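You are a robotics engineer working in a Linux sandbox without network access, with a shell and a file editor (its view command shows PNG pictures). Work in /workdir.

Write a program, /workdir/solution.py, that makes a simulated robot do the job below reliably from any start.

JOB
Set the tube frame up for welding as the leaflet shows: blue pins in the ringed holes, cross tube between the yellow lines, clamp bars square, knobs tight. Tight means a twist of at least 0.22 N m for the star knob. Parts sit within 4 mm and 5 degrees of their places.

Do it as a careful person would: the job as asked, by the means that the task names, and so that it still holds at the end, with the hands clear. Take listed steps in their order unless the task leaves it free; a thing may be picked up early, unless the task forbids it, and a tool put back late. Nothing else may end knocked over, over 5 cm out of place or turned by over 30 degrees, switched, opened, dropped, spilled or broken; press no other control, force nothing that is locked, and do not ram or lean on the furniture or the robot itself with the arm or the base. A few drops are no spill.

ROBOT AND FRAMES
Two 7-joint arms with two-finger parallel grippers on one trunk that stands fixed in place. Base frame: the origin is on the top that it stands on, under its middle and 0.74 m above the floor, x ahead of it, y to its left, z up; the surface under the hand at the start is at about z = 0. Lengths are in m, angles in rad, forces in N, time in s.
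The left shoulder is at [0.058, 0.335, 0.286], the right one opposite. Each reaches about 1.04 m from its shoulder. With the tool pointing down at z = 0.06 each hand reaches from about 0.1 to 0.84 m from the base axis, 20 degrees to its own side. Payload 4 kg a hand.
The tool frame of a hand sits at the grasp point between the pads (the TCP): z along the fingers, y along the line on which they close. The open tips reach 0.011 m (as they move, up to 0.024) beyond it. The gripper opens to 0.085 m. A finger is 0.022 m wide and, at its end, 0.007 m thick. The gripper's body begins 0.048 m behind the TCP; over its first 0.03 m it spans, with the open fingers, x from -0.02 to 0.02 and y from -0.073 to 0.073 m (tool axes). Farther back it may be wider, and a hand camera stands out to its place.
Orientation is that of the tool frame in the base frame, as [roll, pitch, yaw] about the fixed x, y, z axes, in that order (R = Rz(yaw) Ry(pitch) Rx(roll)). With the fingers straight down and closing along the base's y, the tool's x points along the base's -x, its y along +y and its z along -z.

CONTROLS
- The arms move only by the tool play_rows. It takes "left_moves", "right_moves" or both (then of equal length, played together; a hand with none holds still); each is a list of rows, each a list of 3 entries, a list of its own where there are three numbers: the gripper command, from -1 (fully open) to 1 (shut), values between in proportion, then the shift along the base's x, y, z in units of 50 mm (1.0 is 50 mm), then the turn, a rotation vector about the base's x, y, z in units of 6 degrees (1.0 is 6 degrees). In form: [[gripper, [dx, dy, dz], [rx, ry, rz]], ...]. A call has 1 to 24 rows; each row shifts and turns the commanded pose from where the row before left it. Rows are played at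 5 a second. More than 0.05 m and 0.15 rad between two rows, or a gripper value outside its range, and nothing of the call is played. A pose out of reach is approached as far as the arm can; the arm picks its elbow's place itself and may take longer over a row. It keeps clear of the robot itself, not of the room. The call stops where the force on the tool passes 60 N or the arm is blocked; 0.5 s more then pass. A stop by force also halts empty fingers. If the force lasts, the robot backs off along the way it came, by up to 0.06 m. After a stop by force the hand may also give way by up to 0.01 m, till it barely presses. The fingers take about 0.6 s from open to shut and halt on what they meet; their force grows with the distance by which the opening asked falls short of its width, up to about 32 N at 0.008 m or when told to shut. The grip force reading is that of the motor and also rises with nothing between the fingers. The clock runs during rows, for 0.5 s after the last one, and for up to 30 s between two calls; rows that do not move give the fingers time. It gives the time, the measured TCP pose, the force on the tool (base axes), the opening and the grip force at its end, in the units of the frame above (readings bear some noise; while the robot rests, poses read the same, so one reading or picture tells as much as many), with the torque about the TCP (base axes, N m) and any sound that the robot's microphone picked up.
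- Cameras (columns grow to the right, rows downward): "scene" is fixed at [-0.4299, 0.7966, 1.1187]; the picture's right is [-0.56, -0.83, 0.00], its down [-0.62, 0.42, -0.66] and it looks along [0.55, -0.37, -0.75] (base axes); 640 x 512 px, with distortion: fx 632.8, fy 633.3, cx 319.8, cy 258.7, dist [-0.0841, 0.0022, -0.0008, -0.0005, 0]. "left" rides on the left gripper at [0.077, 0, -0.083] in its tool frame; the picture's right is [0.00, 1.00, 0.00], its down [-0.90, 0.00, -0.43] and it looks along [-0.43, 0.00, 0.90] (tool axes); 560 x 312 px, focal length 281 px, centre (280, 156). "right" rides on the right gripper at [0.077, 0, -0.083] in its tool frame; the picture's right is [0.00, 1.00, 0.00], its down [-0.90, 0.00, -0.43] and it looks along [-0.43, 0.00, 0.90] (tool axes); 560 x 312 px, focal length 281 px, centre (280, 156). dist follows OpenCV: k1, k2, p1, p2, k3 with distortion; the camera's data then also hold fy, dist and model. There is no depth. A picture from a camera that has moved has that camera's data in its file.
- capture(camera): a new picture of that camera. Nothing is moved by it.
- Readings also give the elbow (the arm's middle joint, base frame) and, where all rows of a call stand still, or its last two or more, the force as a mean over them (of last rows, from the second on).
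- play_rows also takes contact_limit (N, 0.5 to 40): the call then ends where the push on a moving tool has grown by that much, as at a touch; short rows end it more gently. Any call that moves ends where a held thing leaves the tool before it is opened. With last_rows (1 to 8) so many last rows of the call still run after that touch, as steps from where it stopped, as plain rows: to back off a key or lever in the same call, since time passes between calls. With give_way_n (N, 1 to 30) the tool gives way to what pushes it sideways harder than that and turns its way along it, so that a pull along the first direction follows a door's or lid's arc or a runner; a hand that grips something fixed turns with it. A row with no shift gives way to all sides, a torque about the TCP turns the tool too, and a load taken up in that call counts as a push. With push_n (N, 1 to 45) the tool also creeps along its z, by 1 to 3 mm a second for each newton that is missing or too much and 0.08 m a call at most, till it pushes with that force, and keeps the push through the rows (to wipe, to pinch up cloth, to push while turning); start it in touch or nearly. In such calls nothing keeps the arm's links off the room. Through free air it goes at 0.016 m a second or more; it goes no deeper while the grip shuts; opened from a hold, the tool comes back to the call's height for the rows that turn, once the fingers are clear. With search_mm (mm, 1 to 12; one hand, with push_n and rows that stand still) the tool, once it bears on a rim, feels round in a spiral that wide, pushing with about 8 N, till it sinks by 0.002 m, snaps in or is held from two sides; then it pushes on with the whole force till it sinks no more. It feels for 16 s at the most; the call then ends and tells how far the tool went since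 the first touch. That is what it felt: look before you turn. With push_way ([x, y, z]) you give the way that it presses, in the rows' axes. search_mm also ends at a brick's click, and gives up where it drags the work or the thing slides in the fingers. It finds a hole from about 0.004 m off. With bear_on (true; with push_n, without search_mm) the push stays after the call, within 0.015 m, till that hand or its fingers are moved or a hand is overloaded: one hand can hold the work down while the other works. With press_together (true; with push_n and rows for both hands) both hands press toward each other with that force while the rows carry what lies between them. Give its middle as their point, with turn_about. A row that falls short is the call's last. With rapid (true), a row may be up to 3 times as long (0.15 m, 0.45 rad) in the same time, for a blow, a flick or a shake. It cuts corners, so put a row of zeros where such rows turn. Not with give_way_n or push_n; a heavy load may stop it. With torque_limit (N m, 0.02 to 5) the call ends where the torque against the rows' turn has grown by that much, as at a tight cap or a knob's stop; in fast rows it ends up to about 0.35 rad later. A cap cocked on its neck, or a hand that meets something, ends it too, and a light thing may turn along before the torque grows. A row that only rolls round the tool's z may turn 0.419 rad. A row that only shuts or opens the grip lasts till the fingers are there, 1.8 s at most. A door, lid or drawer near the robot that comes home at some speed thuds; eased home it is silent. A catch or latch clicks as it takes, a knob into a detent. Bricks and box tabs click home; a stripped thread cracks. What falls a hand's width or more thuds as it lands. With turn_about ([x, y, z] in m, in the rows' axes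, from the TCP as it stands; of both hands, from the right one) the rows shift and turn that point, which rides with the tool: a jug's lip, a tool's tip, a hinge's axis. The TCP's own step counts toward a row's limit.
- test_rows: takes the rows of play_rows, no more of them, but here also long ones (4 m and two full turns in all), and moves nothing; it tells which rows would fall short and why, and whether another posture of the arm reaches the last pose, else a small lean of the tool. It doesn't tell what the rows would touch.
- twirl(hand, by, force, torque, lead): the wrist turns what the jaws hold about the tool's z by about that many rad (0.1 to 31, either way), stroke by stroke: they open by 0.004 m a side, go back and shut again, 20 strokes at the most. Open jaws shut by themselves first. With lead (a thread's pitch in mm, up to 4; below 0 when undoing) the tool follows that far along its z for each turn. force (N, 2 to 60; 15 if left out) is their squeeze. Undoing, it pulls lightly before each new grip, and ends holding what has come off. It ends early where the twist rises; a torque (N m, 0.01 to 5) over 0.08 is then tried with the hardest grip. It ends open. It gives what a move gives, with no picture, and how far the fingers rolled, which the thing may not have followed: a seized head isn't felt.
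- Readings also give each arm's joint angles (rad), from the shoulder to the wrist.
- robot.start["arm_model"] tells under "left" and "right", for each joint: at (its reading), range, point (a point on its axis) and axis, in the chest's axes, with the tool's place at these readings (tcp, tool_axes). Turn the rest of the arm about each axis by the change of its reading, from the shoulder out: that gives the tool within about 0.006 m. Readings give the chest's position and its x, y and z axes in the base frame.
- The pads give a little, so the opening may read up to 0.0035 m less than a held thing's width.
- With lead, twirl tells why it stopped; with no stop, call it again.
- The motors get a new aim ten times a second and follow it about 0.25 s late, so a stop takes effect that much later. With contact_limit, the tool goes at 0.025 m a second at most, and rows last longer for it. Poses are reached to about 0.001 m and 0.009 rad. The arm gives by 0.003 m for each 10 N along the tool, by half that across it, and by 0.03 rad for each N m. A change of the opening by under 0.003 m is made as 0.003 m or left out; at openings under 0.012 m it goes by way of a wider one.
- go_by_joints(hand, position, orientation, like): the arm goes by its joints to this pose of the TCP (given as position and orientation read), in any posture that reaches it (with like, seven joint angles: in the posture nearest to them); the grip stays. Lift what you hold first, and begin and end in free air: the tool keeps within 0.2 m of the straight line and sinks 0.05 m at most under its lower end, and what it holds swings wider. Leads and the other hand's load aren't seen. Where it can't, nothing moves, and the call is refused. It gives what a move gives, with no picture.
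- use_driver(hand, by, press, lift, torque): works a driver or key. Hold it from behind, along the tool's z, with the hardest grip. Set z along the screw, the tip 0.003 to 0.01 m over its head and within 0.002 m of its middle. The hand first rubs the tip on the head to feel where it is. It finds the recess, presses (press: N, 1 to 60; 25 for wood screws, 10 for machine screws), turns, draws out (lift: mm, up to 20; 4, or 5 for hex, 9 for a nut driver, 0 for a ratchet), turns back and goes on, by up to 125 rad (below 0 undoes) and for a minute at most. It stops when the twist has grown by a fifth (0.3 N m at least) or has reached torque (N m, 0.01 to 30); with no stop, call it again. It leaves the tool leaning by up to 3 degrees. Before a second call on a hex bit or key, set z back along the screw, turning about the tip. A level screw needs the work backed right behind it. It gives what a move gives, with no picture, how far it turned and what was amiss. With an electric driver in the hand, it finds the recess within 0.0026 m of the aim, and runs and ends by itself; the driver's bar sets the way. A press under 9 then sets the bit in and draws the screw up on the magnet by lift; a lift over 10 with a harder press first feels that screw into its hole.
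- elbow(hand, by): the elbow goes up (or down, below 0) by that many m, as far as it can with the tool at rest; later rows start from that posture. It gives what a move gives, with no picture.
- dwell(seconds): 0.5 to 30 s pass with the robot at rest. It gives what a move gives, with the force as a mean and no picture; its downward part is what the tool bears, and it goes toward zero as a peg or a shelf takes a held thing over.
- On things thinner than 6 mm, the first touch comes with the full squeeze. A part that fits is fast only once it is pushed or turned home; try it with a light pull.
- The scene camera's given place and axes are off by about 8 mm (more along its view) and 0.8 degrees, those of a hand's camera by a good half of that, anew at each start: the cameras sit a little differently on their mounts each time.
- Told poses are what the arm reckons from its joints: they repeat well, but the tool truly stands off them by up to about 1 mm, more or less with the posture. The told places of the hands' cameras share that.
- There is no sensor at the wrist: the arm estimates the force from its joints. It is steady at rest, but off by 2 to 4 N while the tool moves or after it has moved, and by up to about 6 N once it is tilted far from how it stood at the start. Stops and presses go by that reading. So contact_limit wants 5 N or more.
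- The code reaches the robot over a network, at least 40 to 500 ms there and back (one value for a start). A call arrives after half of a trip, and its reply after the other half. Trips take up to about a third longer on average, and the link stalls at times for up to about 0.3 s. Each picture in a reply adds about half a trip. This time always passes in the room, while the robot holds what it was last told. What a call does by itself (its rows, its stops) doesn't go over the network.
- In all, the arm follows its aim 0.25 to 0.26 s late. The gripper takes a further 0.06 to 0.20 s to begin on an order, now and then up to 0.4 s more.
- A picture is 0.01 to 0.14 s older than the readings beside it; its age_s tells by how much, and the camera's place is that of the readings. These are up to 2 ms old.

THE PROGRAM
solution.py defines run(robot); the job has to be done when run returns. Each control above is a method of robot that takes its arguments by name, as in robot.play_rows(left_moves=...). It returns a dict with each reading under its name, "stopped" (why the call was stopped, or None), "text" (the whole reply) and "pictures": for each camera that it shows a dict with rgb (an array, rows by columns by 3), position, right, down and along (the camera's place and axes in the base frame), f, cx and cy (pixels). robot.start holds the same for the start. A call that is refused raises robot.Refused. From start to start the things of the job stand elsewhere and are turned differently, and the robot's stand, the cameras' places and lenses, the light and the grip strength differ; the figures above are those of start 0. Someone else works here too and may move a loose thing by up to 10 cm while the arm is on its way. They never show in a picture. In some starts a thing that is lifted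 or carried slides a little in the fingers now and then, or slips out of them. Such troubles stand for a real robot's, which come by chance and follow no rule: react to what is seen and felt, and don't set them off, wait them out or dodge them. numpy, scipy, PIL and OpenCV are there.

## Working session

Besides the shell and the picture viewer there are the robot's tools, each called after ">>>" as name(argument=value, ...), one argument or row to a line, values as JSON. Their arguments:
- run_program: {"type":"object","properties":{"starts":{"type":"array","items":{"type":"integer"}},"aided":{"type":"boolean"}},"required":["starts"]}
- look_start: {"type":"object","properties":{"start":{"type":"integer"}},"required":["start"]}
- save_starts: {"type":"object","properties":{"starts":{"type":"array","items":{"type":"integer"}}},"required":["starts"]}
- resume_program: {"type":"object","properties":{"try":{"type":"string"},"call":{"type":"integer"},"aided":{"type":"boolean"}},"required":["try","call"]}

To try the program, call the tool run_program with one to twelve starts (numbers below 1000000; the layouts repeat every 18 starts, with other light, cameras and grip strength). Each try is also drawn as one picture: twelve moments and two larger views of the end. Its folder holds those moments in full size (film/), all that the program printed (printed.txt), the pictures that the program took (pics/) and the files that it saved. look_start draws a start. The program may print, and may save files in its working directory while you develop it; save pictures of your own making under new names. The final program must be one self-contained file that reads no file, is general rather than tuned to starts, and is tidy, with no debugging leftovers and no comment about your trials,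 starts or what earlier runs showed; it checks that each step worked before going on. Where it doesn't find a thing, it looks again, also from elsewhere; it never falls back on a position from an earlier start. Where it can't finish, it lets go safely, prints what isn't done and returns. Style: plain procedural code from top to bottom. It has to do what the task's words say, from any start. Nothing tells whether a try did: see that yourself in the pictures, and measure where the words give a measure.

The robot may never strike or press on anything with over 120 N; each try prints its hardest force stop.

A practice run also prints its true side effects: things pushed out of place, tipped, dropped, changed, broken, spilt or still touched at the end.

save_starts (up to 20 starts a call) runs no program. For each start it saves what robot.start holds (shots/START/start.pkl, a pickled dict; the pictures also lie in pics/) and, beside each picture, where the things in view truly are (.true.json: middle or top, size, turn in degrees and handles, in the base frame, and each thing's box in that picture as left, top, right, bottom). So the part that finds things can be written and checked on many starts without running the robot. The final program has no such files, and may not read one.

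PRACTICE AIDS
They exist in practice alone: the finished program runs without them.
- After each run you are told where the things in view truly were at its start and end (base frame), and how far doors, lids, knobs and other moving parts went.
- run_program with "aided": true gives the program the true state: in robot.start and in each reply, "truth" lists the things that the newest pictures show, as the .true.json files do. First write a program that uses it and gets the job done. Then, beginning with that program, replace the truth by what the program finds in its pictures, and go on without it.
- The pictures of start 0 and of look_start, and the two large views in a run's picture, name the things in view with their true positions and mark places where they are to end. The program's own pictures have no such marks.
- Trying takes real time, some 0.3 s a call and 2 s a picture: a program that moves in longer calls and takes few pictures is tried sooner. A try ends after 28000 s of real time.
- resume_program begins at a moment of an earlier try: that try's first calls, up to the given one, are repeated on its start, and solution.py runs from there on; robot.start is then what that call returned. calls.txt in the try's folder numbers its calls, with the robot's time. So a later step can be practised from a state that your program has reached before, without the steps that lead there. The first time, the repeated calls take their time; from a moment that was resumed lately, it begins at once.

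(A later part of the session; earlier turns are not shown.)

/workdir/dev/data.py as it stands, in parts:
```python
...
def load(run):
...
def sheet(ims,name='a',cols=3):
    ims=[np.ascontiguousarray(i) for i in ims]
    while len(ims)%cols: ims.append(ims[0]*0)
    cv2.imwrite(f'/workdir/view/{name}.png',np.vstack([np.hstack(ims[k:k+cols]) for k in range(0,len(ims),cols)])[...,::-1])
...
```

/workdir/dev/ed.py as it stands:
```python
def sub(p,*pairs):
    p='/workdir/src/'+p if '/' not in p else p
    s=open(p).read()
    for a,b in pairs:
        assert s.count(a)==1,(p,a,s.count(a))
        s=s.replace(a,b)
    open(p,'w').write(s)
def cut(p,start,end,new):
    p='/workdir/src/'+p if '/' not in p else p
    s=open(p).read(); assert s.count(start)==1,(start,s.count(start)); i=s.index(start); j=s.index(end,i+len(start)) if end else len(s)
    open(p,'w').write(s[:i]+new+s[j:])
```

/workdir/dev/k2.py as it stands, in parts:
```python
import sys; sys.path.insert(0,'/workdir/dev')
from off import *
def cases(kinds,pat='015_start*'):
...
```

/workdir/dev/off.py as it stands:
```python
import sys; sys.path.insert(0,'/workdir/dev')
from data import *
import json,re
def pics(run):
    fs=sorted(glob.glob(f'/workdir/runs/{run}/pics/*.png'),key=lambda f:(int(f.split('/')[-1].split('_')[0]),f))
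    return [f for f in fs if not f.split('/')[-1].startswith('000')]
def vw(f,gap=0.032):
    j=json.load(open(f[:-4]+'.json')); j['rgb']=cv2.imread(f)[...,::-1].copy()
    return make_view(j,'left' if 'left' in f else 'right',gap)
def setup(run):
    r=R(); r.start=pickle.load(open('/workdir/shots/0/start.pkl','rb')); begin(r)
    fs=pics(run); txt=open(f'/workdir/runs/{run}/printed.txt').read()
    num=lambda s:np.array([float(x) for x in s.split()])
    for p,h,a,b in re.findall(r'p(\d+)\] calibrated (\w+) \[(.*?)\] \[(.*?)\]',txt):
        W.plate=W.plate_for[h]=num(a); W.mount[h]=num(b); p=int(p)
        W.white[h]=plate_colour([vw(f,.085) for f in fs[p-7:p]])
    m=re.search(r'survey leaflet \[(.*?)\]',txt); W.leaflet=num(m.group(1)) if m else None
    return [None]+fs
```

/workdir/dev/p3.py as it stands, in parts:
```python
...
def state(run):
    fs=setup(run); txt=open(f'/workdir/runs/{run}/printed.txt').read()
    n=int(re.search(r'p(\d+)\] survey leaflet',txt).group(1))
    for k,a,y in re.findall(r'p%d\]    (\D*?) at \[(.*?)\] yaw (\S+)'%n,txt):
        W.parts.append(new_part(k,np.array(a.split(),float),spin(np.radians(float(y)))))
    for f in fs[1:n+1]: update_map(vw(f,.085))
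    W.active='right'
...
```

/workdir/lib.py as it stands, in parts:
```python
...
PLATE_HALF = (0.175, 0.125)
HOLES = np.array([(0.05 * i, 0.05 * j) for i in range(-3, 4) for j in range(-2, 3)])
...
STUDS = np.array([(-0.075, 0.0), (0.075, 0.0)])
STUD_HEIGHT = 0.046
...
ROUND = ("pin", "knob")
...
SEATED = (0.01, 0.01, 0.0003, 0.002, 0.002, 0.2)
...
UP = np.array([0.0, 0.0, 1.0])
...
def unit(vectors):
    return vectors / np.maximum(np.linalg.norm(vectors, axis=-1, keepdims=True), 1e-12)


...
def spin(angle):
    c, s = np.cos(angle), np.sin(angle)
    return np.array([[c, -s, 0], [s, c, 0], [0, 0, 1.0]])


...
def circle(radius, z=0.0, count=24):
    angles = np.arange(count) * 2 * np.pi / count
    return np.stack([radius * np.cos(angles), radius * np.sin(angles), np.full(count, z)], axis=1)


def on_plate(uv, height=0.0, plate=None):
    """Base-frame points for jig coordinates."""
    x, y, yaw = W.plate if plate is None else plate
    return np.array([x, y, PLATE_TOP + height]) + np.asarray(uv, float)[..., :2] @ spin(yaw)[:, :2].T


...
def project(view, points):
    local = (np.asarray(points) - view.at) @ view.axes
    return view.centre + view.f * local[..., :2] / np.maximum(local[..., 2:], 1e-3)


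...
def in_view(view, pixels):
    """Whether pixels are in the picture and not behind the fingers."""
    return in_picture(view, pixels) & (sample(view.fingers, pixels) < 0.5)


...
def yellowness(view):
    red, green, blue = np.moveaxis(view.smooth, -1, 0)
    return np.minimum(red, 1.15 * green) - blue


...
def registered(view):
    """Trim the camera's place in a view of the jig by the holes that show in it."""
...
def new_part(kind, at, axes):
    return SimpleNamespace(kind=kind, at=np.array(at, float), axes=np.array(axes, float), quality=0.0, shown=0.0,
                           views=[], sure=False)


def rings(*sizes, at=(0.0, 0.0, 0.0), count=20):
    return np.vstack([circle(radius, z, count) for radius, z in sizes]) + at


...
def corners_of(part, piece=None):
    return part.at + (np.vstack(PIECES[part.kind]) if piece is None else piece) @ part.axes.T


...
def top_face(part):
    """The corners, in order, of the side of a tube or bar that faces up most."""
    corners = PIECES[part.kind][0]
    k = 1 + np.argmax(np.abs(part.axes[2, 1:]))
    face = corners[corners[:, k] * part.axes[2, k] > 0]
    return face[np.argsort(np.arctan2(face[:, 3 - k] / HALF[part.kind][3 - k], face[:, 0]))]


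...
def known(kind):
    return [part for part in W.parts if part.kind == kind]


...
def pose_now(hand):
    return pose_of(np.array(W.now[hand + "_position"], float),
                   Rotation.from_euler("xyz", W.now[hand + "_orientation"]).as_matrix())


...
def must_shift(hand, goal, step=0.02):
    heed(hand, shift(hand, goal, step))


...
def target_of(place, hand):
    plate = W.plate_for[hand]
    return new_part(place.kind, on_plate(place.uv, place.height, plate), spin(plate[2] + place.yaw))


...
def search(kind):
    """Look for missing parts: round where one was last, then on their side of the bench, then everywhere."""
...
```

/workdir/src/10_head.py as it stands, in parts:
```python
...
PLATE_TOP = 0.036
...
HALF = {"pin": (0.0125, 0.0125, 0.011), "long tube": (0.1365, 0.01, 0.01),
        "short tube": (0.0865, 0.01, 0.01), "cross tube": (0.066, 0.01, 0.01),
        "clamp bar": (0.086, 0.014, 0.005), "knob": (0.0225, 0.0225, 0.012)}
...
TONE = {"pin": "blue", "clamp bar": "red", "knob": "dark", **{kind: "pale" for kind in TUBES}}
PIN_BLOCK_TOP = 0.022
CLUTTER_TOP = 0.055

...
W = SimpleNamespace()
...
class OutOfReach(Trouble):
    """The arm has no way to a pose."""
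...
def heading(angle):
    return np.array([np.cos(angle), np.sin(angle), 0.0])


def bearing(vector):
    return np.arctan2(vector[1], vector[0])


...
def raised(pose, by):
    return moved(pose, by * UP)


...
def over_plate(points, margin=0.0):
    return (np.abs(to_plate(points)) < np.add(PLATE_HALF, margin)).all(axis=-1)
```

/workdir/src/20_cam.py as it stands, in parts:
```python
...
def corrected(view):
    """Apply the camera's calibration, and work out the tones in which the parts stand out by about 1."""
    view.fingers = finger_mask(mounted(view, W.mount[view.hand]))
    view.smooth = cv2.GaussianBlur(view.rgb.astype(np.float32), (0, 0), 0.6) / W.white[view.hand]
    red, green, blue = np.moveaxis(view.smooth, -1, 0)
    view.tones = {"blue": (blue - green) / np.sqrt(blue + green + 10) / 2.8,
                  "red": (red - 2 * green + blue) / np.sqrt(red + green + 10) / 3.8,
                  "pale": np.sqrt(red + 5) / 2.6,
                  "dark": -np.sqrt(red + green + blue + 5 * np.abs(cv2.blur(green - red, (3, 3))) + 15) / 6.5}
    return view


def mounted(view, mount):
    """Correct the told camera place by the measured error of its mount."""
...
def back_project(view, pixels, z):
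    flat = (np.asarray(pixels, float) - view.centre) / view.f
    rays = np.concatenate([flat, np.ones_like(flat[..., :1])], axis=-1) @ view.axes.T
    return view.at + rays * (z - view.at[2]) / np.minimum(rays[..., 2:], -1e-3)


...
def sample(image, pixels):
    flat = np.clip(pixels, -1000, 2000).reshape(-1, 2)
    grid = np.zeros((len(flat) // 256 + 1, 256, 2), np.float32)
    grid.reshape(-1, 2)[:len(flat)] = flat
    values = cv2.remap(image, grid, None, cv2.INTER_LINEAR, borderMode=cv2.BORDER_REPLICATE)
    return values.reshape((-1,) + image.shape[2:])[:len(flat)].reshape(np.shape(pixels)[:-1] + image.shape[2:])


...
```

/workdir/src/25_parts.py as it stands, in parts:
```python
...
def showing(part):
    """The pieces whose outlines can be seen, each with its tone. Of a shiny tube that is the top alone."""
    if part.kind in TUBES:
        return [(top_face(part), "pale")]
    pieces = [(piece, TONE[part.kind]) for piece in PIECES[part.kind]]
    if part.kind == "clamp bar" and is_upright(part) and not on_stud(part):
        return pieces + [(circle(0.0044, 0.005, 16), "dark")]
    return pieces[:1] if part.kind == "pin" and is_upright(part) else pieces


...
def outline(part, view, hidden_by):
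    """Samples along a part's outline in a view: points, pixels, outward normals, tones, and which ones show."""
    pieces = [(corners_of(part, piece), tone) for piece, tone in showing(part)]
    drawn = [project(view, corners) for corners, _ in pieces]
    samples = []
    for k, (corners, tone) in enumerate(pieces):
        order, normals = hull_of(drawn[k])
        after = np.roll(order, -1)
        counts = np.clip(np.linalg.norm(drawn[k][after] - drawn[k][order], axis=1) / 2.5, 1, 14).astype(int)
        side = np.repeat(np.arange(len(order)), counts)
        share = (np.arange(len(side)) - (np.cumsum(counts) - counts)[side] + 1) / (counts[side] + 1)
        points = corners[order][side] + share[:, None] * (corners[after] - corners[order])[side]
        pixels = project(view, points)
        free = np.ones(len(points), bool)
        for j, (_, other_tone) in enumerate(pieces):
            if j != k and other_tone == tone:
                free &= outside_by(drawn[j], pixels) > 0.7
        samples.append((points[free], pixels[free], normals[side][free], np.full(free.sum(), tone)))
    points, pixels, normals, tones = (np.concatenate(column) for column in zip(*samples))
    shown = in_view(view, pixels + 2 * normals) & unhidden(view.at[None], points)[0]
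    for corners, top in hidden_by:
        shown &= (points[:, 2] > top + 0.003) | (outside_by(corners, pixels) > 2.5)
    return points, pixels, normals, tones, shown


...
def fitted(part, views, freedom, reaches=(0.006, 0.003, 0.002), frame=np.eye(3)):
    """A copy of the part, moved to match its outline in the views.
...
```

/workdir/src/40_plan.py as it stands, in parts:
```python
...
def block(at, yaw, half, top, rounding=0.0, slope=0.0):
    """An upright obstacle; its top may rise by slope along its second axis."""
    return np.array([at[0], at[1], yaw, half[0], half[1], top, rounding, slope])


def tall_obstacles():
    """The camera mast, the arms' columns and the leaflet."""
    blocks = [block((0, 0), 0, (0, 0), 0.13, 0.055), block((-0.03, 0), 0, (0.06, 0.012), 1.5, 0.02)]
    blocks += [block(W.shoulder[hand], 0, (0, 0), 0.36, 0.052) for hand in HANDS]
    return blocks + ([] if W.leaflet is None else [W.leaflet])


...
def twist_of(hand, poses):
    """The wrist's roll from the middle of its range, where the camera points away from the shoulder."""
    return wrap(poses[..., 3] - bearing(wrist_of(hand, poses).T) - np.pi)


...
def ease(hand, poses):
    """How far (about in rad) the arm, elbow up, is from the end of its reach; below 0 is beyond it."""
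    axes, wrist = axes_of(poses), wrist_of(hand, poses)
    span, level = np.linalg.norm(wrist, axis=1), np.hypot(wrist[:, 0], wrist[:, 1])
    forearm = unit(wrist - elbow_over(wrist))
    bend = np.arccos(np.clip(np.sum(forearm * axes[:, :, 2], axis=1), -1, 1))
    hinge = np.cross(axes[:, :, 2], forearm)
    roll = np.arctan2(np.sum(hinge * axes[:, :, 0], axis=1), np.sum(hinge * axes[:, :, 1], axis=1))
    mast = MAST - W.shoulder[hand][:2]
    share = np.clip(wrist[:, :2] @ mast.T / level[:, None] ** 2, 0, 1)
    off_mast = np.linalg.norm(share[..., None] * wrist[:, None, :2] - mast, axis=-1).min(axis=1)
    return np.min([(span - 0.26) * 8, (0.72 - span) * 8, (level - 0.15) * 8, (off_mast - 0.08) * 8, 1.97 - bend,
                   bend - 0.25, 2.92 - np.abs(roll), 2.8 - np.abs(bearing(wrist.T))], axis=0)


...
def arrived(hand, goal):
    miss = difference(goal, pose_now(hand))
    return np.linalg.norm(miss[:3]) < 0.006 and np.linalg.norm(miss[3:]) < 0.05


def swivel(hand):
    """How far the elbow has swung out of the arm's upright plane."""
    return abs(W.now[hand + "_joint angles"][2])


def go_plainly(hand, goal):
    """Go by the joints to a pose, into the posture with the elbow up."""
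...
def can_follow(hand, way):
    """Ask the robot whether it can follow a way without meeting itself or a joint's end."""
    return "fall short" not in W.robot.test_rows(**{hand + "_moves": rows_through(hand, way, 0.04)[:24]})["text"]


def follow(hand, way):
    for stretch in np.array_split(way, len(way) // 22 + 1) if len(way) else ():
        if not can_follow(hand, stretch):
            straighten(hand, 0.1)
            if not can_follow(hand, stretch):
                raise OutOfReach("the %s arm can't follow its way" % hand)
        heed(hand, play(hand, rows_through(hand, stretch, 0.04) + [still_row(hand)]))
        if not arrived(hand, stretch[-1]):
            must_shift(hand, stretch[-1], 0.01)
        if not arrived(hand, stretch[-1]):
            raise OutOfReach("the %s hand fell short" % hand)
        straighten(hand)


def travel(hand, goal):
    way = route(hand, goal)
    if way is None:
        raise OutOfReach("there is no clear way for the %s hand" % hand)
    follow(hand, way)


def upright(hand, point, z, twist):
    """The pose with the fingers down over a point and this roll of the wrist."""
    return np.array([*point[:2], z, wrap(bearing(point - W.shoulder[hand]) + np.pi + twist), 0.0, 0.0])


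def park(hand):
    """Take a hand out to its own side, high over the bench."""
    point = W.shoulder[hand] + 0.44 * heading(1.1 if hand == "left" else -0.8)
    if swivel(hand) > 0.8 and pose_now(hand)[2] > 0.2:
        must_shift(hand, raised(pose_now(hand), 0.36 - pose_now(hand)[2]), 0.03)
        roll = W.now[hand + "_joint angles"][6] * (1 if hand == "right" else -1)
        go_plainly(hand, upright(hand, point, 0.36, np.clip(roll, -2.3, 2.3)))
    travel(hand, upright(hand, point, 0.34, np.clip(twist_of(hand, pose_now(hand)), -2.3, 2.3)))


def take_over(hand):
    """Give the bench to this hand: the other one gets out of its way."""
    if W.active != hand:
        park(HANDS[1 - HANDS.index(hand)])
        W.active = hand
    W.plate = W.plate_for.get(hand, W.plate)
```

View /workdir/view/a.png

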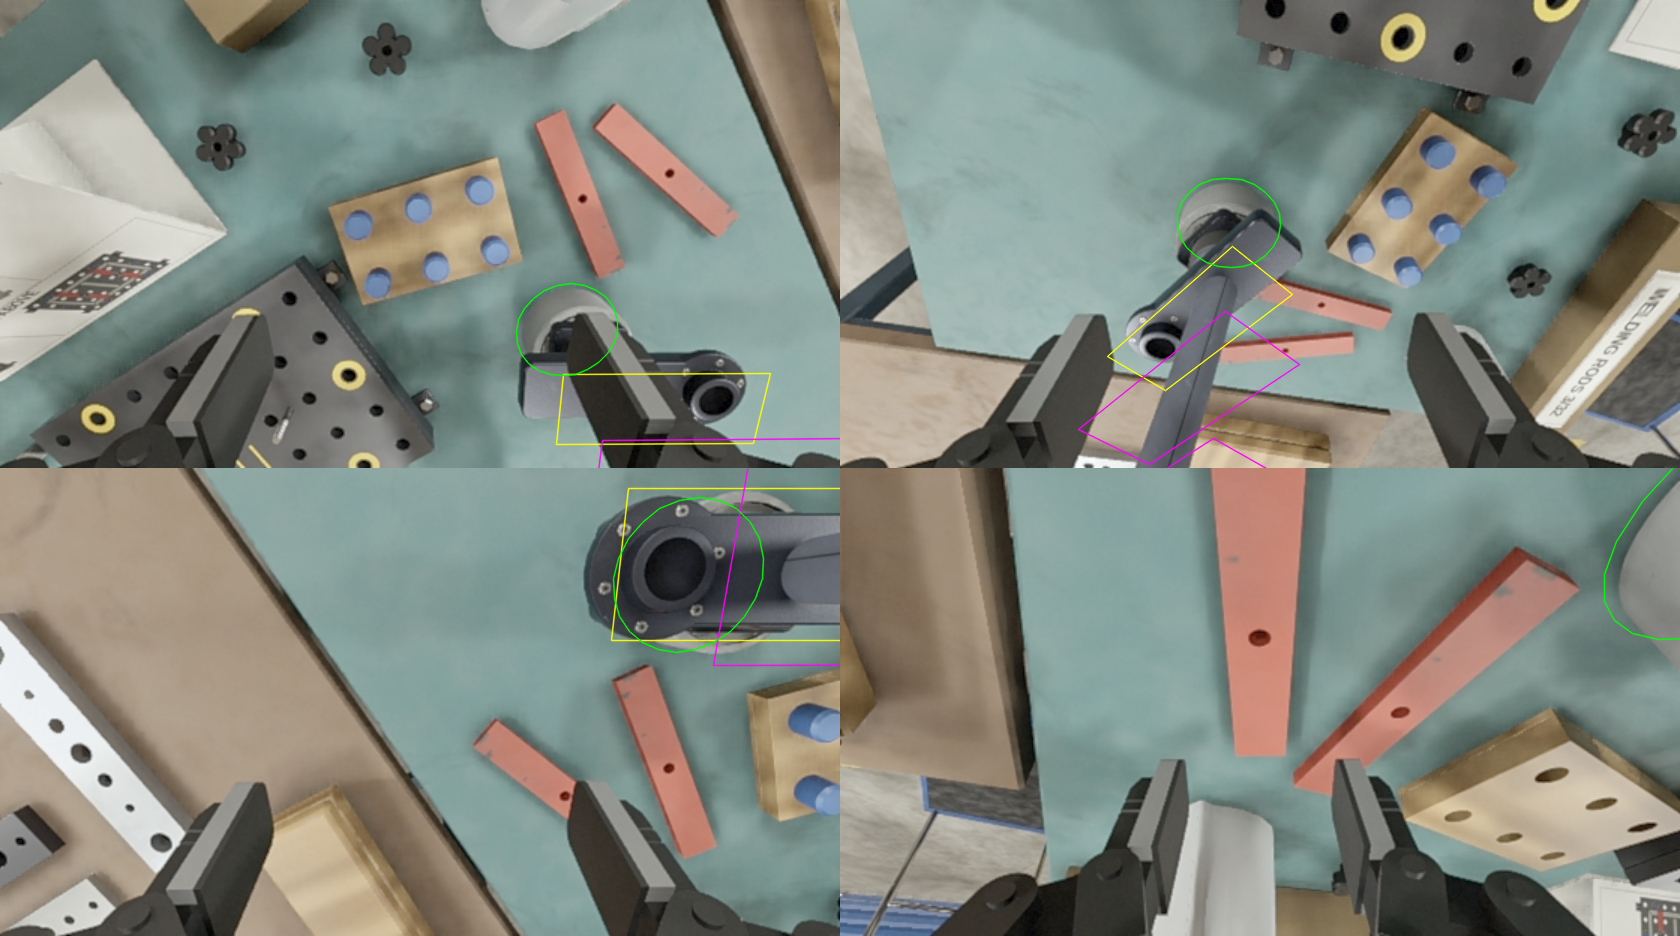

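```bash
cd /workdir && cat > dev/p5.py <<'EOF'
from p3 import *
state('015_start22'); fs=setup('015_start22')
V={p:vw(fs[p],.085) for p in (9,10,12)}
def tri(obs):
    A=np.zeros((3,3));b=np.zeros(3)
    for p,px in obs:
        v=V[p]; d=unit(np.append((np.array(px)-v.centre)/v.f,1)@v.axes.T); M=np.eye(3)-np.outer(d,d); A+=M; b+=M@v.at
    return np.linalg.solve(A,b)
print('ring',tri([(10,(213,231)),(12,(450,66)),(9,(477,265))]))
print('post',tri([(10,(258.7,190)),(12,(540,68))]))
st=pickle.load(open('/workdir/shots/4/start.pkl','rb')); s=st['pictures']['scene']
sv=SimpleNamespace(at=np.array(s['position']),axes=np.array([s['right'],s['down'],s['along']]).T,f=s['f'],centre=np.array([s['cx'],s['cy']]),rgb=np.array(s['rgb']))
ims=[]
for v,k in ((V[10],1.5),(sv,1.3125)):
    im=cv2.resize(v.rgb,None,fx=k,fy=k); im=np.clip(255*(im/255.)**.6,0,255).astype(np.uint8)
    for x,col in ((0,(255,255,0)),(-.03,(255,0,255))):
        for z in np.arange(0.1,.8 if v is sv else .3,.02):
            for y in (-.018,.018): cv2.circle(im,tuple(np.round(project(v,np.array([x,y,z]))*k).astype(int)),1,col,-1)
    ims.append(im[:468,:840] if v is not sv else im[204:,:840])
sheet(ims,cols=2)
EOF
cd dev && python p5.py
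```

```text
ring [-0.08  -0.     0.119]
post [ 0.002 -0.002  0.1  ]
```

View /workdir/view/a.png

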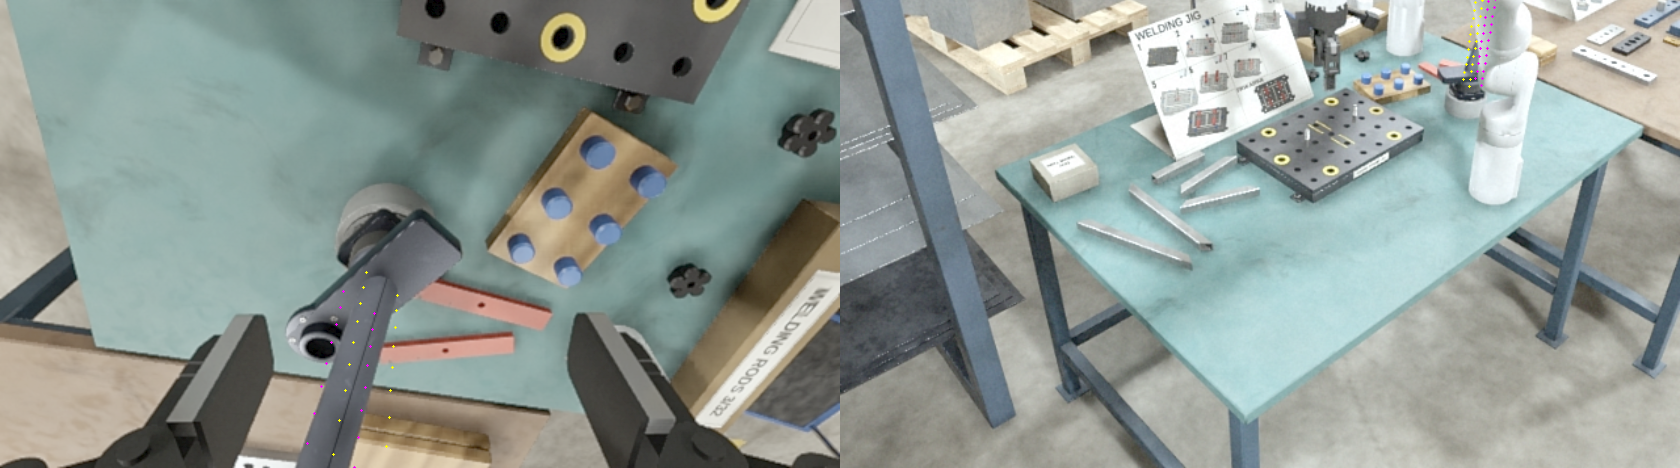

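```bash
cd /workdir
cat > /tmp/e.py <<'EOF'
import sys; sys.path.insert(0,'/workdir/dev')
from ed import *
sub('/workdir/src/40_plan.py',
('''    blocks = [block((0, 0), 0, (0, 0), 0.13, 0.055), block((-0.03, 0), 0, (0.06, 0.012), 1.5, 0.02)]
''','''    blocks = [block((0, 0), 0, (0, 0), 0.09, 0.055), block((-0.02, 0), 0, (0.062, 0), 0.125, 0.034),
              block((-0.05, 0), 0, (0.05, 0), 1.5, 0.02)]
'''),
('''    return np.min([(span - 0.26) * 8, (0.72 - span) * 8, (level - 0.15) * 8, (off_mast - 0.08) * 8, 1.97 - bend,
                   bend - 0.25, 2.92 - np.abs(roll), 2.8 - np.abs(bearing(wrist.T))], axis=0)
''','''    ahead, aside = ((wrist + W.shoulder[hand])[:, :2] * np.sign(W.shoulder[hand][:2])).T
    room = np.min([span - 0.252, 0.72 - span, level - 0.15, off_mast - 0.08, np.maximum(ahead, aside) - 0.05], axis=0)
    return np.min([8 * room, 1.97 - bend, bend - 0.25, 2.92 - np.abs(roll), 2.8 - np.abs(bearing(wrist.T))], axis=0)
'''),
('''            if not can_follow(hand, stretch):
                raise OutOfReach("the %s arm can't follow its way" % hand)
''','''            if not can_follow(hand, stretch):
                unwind(hand)
                raise OutOfReach("the %s arm can't follow its way" % hand)
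'''),
('''        if not arrived(hand, stretch[-1]):
            raise OutOfReach("the %s hand fell short" % hand)
''','''        if not arrived(hand, stretch[-1]):
            unwind(hand)
            raise OutOfReach("the %s hand fell short" % hand)
'''))
cut('/workdir/src/40_plan.py','def park(hand):','def take_over','''def parking_pose(hand, twist):
    """High over the bench on the hand's own side."""
    point = W.shoulder[hand] + 0.44 * heading(1.1 if hand == "left" else -0.8)
    return upright(hand, point, 0.35, np.clip(twist, -2.3, 2.3))


def unwind(hand):
    """If the elbow has swung far out, take the arm up and by its joints back to its own side."""
    if swivel(hand) > 0.8:
        must_shift(hand, raised(pose_now(hand), 0.36 - pose_now(hand)[2]), 0.03)
        if pose_now(hand)[2] > 0.25:
            go_plainly(hand, parking_pose(hand, W.now[hand + "_joint angles"][6] * (1 if hand == "right" else -1)))


def park(hand):
    unwind(hand)
    try:
        travel(hand, parking_pose(hand, twist_of(hand, pose_now(hand))))
    except OutOfReach:
        must_shift(hand, raised(pose_now(hand), 0.36 - pose_now(hand)[2]), 0.03)
        go_plainly(hand, parking_pose(hand, twist_of(hand, pose_now(hand))))
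        travel(hand, parking_pose(hand, twist_of(hand, pose_now(hand))))


''')
sub('/workdir/src/25_parts.py',
('''        return pieces + [(circle(0.0044, 0.005, 16), "dark")]
''','''        return pieces + [(circle(0.0044, 0.005, 16), "black")]
    if part.kind == "knob" and abs(part.axes[2, 2]) > 0.8:
        return pieces + [(circle(0.004, 0.0115 * np.sign(part.axes[2, 2]), 28), "black")]
'''),
('''        counts = np.clip(np.linalg.norm(drawn[k][after] - drawn[k][order], axis=1) / 2.5, 1, 14).astype(int)
''','''        counts = np.interp(np.linalg.norm(drawn[k][after] - drawn[k][order], axis=1), (2.5, 35, 400, 1200), (1, 14, 14, 60)).astype(int)
'''),
('''    for corners, top in hidden_by:
''','''    if part.kind == "knob" and over_plate(back_project(view, project(view, part.at), PLATE_TOP), 0.01):
        shown &= (tones == "black") | (sample(view.tones["dark"], pixels + 4 * normals) < KNOB_GROUND)
    for corners, top in hidden_by:
'''))
sub('/workdir/src/20_cam.py',
('''    return view


def mounted''','''    view.tones["black"] = view.tones["dark"]
    return view


def mounted'''))
sub('/workdir/src/10_head.py',('PIN_BLOCK_TOP = 0.022\n','KNOB_GROUND = -2.6  # the darkest tone against which a knob\'s outline shows\nPIN_BLOCK_TOP = 0.022\n'))
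EOF
python /tmp/e.py && dev/build.sh dev/log.py && cat > dev/k3.py <<'EOF'
from k2 import *
np.set_printoptions(precision=1,suppress=True)
res={}
for run,p,v,t,d,turn in cases(tuple(HALF)):
    if t.kind=='knob':
        txt=open(f'/workdir/runs/{run}/printed.txt').read()
        t.at=t.at-0.0014*0  # truth middle is off centre
    ax=v.tool_axes
    a=fitted(t,[v],(0.005, 0.0005, 0.003, 0.005, 0.08, 0.005),frame=ax)
    b=fitted(t,[v],(0.005, 0.0005, 0.0002, 0.005, 0.005, 0.005),frame=ax)
    res.setdefault(t.kind,[]).append(np.concatenate([(a.at-t.at)@ax*1000,[a.quality*100],(b.at-t.at)@ax*1000,[b.quality*100,b.shown*100]]))
for k,r in res.items():
    r=np.array(r); print(k,'mean',r.mean(0),'\n   sd',r.std(0),'minq',np.sort(r[:,7])[:4])
print(np.array(res['knob']))
EOF
cd dev && python k3.py
```

```text
pin mean [-0.7  0.1  0.9 96.6 -0.1  0.1  0.  97.  56.1] 
   sd [0.6 0.2 0.6 4.6 0.6 0.2 0.  4.4 4.4] minq [81.6 86.7 88.4 89.4]
long tube mean [ 0.2 -0.   0.4 83.4  0.4  0.   0.  82.6 27.6] 
   sd [ 0.4  0.2  0.5 10.2  0.8  0.2  0.   9.8  7.8] minq [62.1 66.7 73.8 77.3]
short tube mean [ 0.4  0.   0.4 75.9  0.7  0.   0.  75.4 47.6] 
   sd [ 0.6  0.1  0.5 17.3  0.9  0.1  0.  18.1 19.6] minq [31.9 35.5 71.4 71.7]
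cross tube mean [ 0.5  0.1  0.7 78.6  0.6  0.1 -0.  78.  67.5] 
   sd [ 0.5  0.2  1.3  8.8  0.4  0.2  0.   5.2 11. ] minq [68.3 74.2 75.5 80.5]
clamp bar mean [-0.  -0.1 -0.1 99.8 -0.1 -0.1  0.  99.6 72.2] 
   sd [ 0.6  0.3  0.5  0.8  0.4  0.3  0.   0.9 16.8] minq [ 97.   98.6  98.9 100. ]
knob mean [-0.9 -0.1  0.8 85.  -0.3 -0.1  0.  84.2 48.8] 
   sd [1.6 0.4 1.1 7.9 0.8 0.4 0.  7.7 9.4] minq [70.7 76.4 81.  87.4]
[[-1.   0.2  0.4 80.4 -1.   0.2  0.  81.  43. ]
 [-0.7 -0.7  1.  90.  -0.2 -0.6  0.  90.5 60.4]
 [-0.3 -0.  -0.3 92.4 -0.6 -0.1  0.  92.5 52.9]
 [-3.4 -0.2  3.  95.6 -0.7 -0.2  0.  91.1 58.1]
 [-2.6 -0.1  1.4 87.2 -1.3 -0.2  0.  87.4 54.4]
 [ 1.6 -0.5 -0.4 73.7  1.1 -0.5  0.  70.7 37.4]
 [ 0.1  0.7  0.7 75.5  0.5  0.7  0.  76.4 35.3]]
```

```bash
cd /workdir && cat > dev/k4.py <<'EOF'
from off import *
np.set_printoptions(precision=1,suppress=True)
def placed(run,upto):
    W.parts=[]; 
    for pl in W.places[:upto]:
        t=target_of(pl,'right'); W.parts.append(t); pl.part=t
def unexplained(view):
    grey=np.log(cv2.GaussianBlur(view.smooth.mean(axis=-1),(0,0),0.8)+25)
    edges=np.hypot(cv2.Sobel(grey,-1,1,0),cv2.Sobel(grey,-1,0,1))/8
    mask=(yellowness(view)>12).astype(np.uint8)
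    shapes=[corners_of(p) for p in W.parts]+[circle(0.0085)+h for h in on_plate(HOLES)]+[rings((.005,0),(.005,STUD_HEIGHT),at=s) for s in on_plate(STUDS)]
    for s in shapes: cv2.fillConvexPoly(mask,cv2.convexHull(np.round(project(view,s)).astype(np.int32)),1)
    inside=np.zeros_like(mask); cv2.fillConvexPoly(inside,cv2.convexHull(np.round(project(view,on_plate(np.array([(1,1),(1,-1),(-1,1),(-1,-1)])*PLATE_HALF))).astype(np.int32)),1)
    mask=cv2.dilate(mask|(1-inside)|view.fingers.astype(np.uint8),np.ones((7,7)))
    return np.clip(edges/0.05-0.4,0,1)*(1-mask)
if __name__=='__main__':
  ims=[]
  for run,ps,n in (('015_start23',(86,87,88,89),13),('015_start25',(82,83,84,85),14),('015_start18',(68,69,72,73),13)):
    fs=setup(run)
    for p in ps:
        v=vw(fs[p],.012 if n!=13 or run[-2:]=='23' else .06); W.plate=W.plate_for[v.hand]; placed(run,n); v=registered(v)
        u=unexplained(v); im=v.rgb.copy(); im[...,1]=np.maximum(im[...,1],u*255); ims.append(im)
  sheet(ims)
EOF
cd dev && python k4.py
```

```text
(no output)
```

View /workdir/view/a.png

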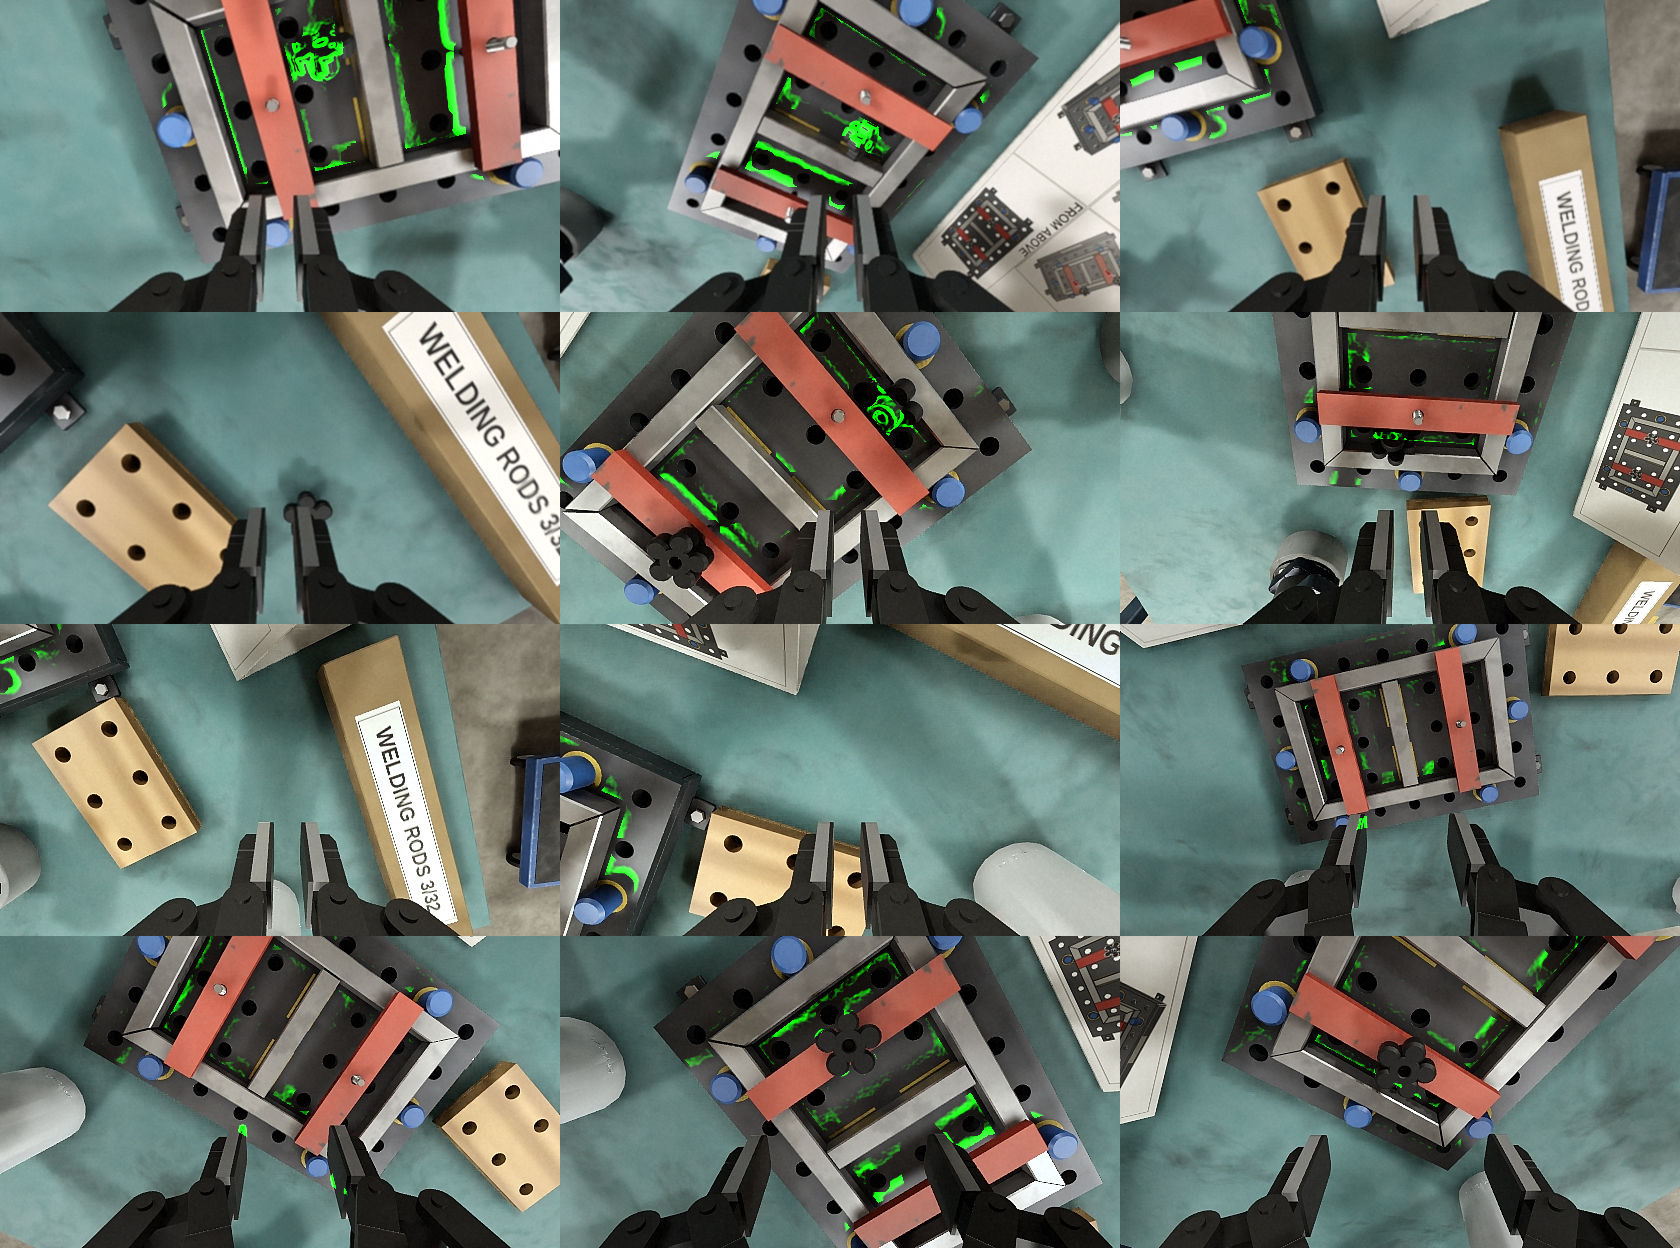

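```bash
cd /workdir && cat > dev/k5.py <<'EOF'
from k4 import *
def covering(view,shapes):
    mask=np.zeros(view.rgb.shape[:2],np.uint8)
    for s in shapes: cv2.fillConvexPoly(mask,cv2.convexHull(np.round(project(view,s)).astype(np.int32)),1)
    return mask
def oddness(view):
    grey=np.log(view.smooth.mean(axis=-1)+25)
    rough=np.abs(cv2.GaussianBlur(grey,(0,0),0.8)-cv2.GaussianBlur(grey,(0,0),1.8))
    shapes=[corners_of(p) for p in W.parts]+[circle(0.0085)+h for h in on_plate(HOLES)]+[rings((.005,0),(.005,STUD_HEIGHT),at=s) for s in on_plate(STUDS)]
    plate=covering(view,[on_plate(np.array([(1,1),(1,-1),(-1,1),(-1,-1)])*PLATE_HALF)])
    hidden=(view.fingers>0)
    bare=cv2.erode(plate&(covering(view,shapes)==0)&(yellowness(view)<12)&~hidden,np.ones((9,9)))
    tops=cv2.erode(covering(view,[corners_of(p,top_face(p)) for p in W.parts if p.kind not in ROUND])&(covering(view,[corners_of(p) for p in known('knob')])==0)&~hidden,np.ones((5,5)))
    odd=bare*np.clip(rough/0.015-0.7,0,1)+tops*(view.tones['dark']>-2.2)
    return odd.astype(np.float32)
G=on_plate(np.stack(np.meshgrid(np.arange(-.18,.18,.0025),np.arange(-.13,.13,.0025)),-1),0.018)
def score(views):
    tot,cnt=0,0.3
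    for v in views:
        px=project(v,G); s=in_view(v,px).astype(np.float32); tot=tot+cv2.GaussianBlur(sample(oddness(v),px)*s,(0,0),4); cnt=cnt+cv2.GaussianBlur(s,(0,0),4)
    sc=tot/cnt; k=np.unravel_index(sc.argmax(),sc.shape); return sc.max(),G[k]
np.set_printoptions(precision=3)
ims=[]
T=[('015_start23',(86,87),13,(.408,.142)),('015_start25',(82,83),14,(.238,.066)),('015_start18',(72,73),14,None)]
for s in (18,19,21,23,24,25):
    txt=open(f'/workdir/runs/015_start{s}/printed.txt').read(); p=int(re.findall(r'p(\d+)\] review',txt)[1]); T.append((f'015_start{s}',(p+1,p+2),13,None))
for run,ps,n,tr in T:
    fs=setup(run); vs=[]
    for p in ps:
        v=vw(fs[p],.012 if tr else .074 if n==14 else .04); W.plate=W.plate_for[v.hand]; placed(run,n); v=registered(v); vs.append(v)
        if len(ims)<9: u=oddness(v); im=v.rgb.copy(); im[...,1]=np.maximum(im[...,1],u*255); ims.append(im)
    G=on_plate(np.stack(np.meshgrid(np.arange(-.18,.18,.0025),np.arange(-.13,.13,.0025)),-1),0.018)
    print(run,score(vs),tr,[round(float(score([v])[0]),2) for v in vs])
sheet(ims)
EOF
cd dev && python k5.py
```

```text
Traceback (most recent call last):
  File "/workdir/dev/k5.py", line 16, in <module>
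    G=on_plate(np.stack(np.meshgrid(np.arange(-.18,.18,.0025),np.arange(-.13,.13,.0025)),-1),0.018)
  File "/workdir/lib.py", line 130, in on_plate
    x, y, yaw = W.plate if plate is None else plate
                ^^^^^^^
AttributeError: 'types.SimpleNamespace' object has no attribute 'plate'
```

```bash
cd /workdir/dev && sed -i '16d' k5.py && python k5.py
```

```text
015_start23 (np.float32(0.46861777), array([0.407, 0.148, 0.054])) (0.408, 0.142) [0.38, 0.45]
015_start25 (np.float32(0.25223485), array([0.226, 0.055, 0.054])) (0.238, 0.066) [0.27, 0.21]
015_start18 (np.float32(0.11176179), array([0.314, 0.128, 0.054])) None [0.12, 0.05]
015_start18 (np.float32(0.044490423), array([0.288, 0.143, 0.054])) None [0.04, 0.05]
015_start19 (np.float32(0.06558898), array([0.332, 0.122, 0.054])) None [0.08, 0.04]
015_start21 (np.float32(0.0843656), array([0.285, 0.204, 0.054])) None [0.08, 0.08]
015_start23 (np.float32(0.05451954), array([0.343, 0.172, 0.054])) None [0.05, 0.05]
015_start24 (np.float32(0.072352596), array([0.31 , 0.044, 0.054])) None [0.08, 0.06]
015_start25 (np.float32(0.08718352), array([0.279, 0.136, 0.054])) None [0.08, 0.08]
```

```bash
cd /workdir && cat > dev/k6.py <<'EOF'
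from k4 import *
np.set_printoptions(precision=1)
for s in (18,19,21,24,25):
    run=f'015_start{s}'; txt=open(f'/workdir/runs/{run}/printed.txt').read(); p=int(re.search(r'p(\d+)\] examine knob at \[\S+ +\S+ +0.08',txt).group(1))
    fs=setup(run)
    for q in (p+1,p+2)+((78,79) if s==25 else ()):
        v=vw(fs[q],.058 if q==78 else .074); W.plate=W.plate_for[v.hand]; placed(run,13); v=registered(v)
        t=target_of(W.places[13],v.hand); out=[]
        for dz in (0,.008):
            seen=max((fitted(new_part('knob',t.at+dz*UP,spin(a)@t.axes),[v],SEATED) for a in np.arange(5)*.25),key=quality)
            out.append('q%.2f s%.2f %s'%(seen.quality,seen.shown,(seen.at-t.at)*1000))
        print(s,q,*out)
EOF
cd dev && python k6.py
```

```text
18 72 q1.00 s0.49 [-0.   0.1 -0. ] q0.94 s0.50 [-0.3  0.6  8. ]
18 73 q0.98 s0.69 [ 0.3 -0.2 -0. ] q0.86 s0.70 [ 3.  -2.5  8. ]
19 80 q1.00 s0.48 [ 0.2 -0.2 -0. ] q0.85 s0.47 [ 0.  -0.1  8. ]
19 81 q0.95 s0.66 [ 0.4 -0.1 -0. ] q0.86 s0.66 [ 3.4 -2.8  8. ]
21 81 q1.00 s0.52 [-0.1 -0.1 -0. ] q0.83 s0.51 [-0.3 -0.1  8. ]
21 82 q1.00 s0.62 [-0.1 -0.3 -0. ] q0.83 s0.63 [-2.9 -1.7  8. ]
24 90 q1.00 s0.52 [ 0.1 -0.1 -0. ] q0.91 s0.51 [-0.1 -0.2  8. ]
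24 91 q1.00 s0.68 [ 0.  -0.1 -0. ] q0.86 s0.68 [2.2 2.5 8. ]
25 76 q0.92 s0.48 [-0.1 -0.3 -0. ] q0.84 s0.48 [-0.6 -0.4  8. ]
25 77 q1.00 s0.65 [ 0.1  0.  -0. ] q0.96 s0.65 [0.3 3.3 8. ]
25 78 q0.97 s0.65 [ 0.1  0.3 -0. ] q0.81 s0.62 [-4.  -0.4  8. ]
25 79 q0.96 s0.64 [-0.1  0.3 -0. ] q0.80 s0.61 [-4.1 -0.4  8. ]
```

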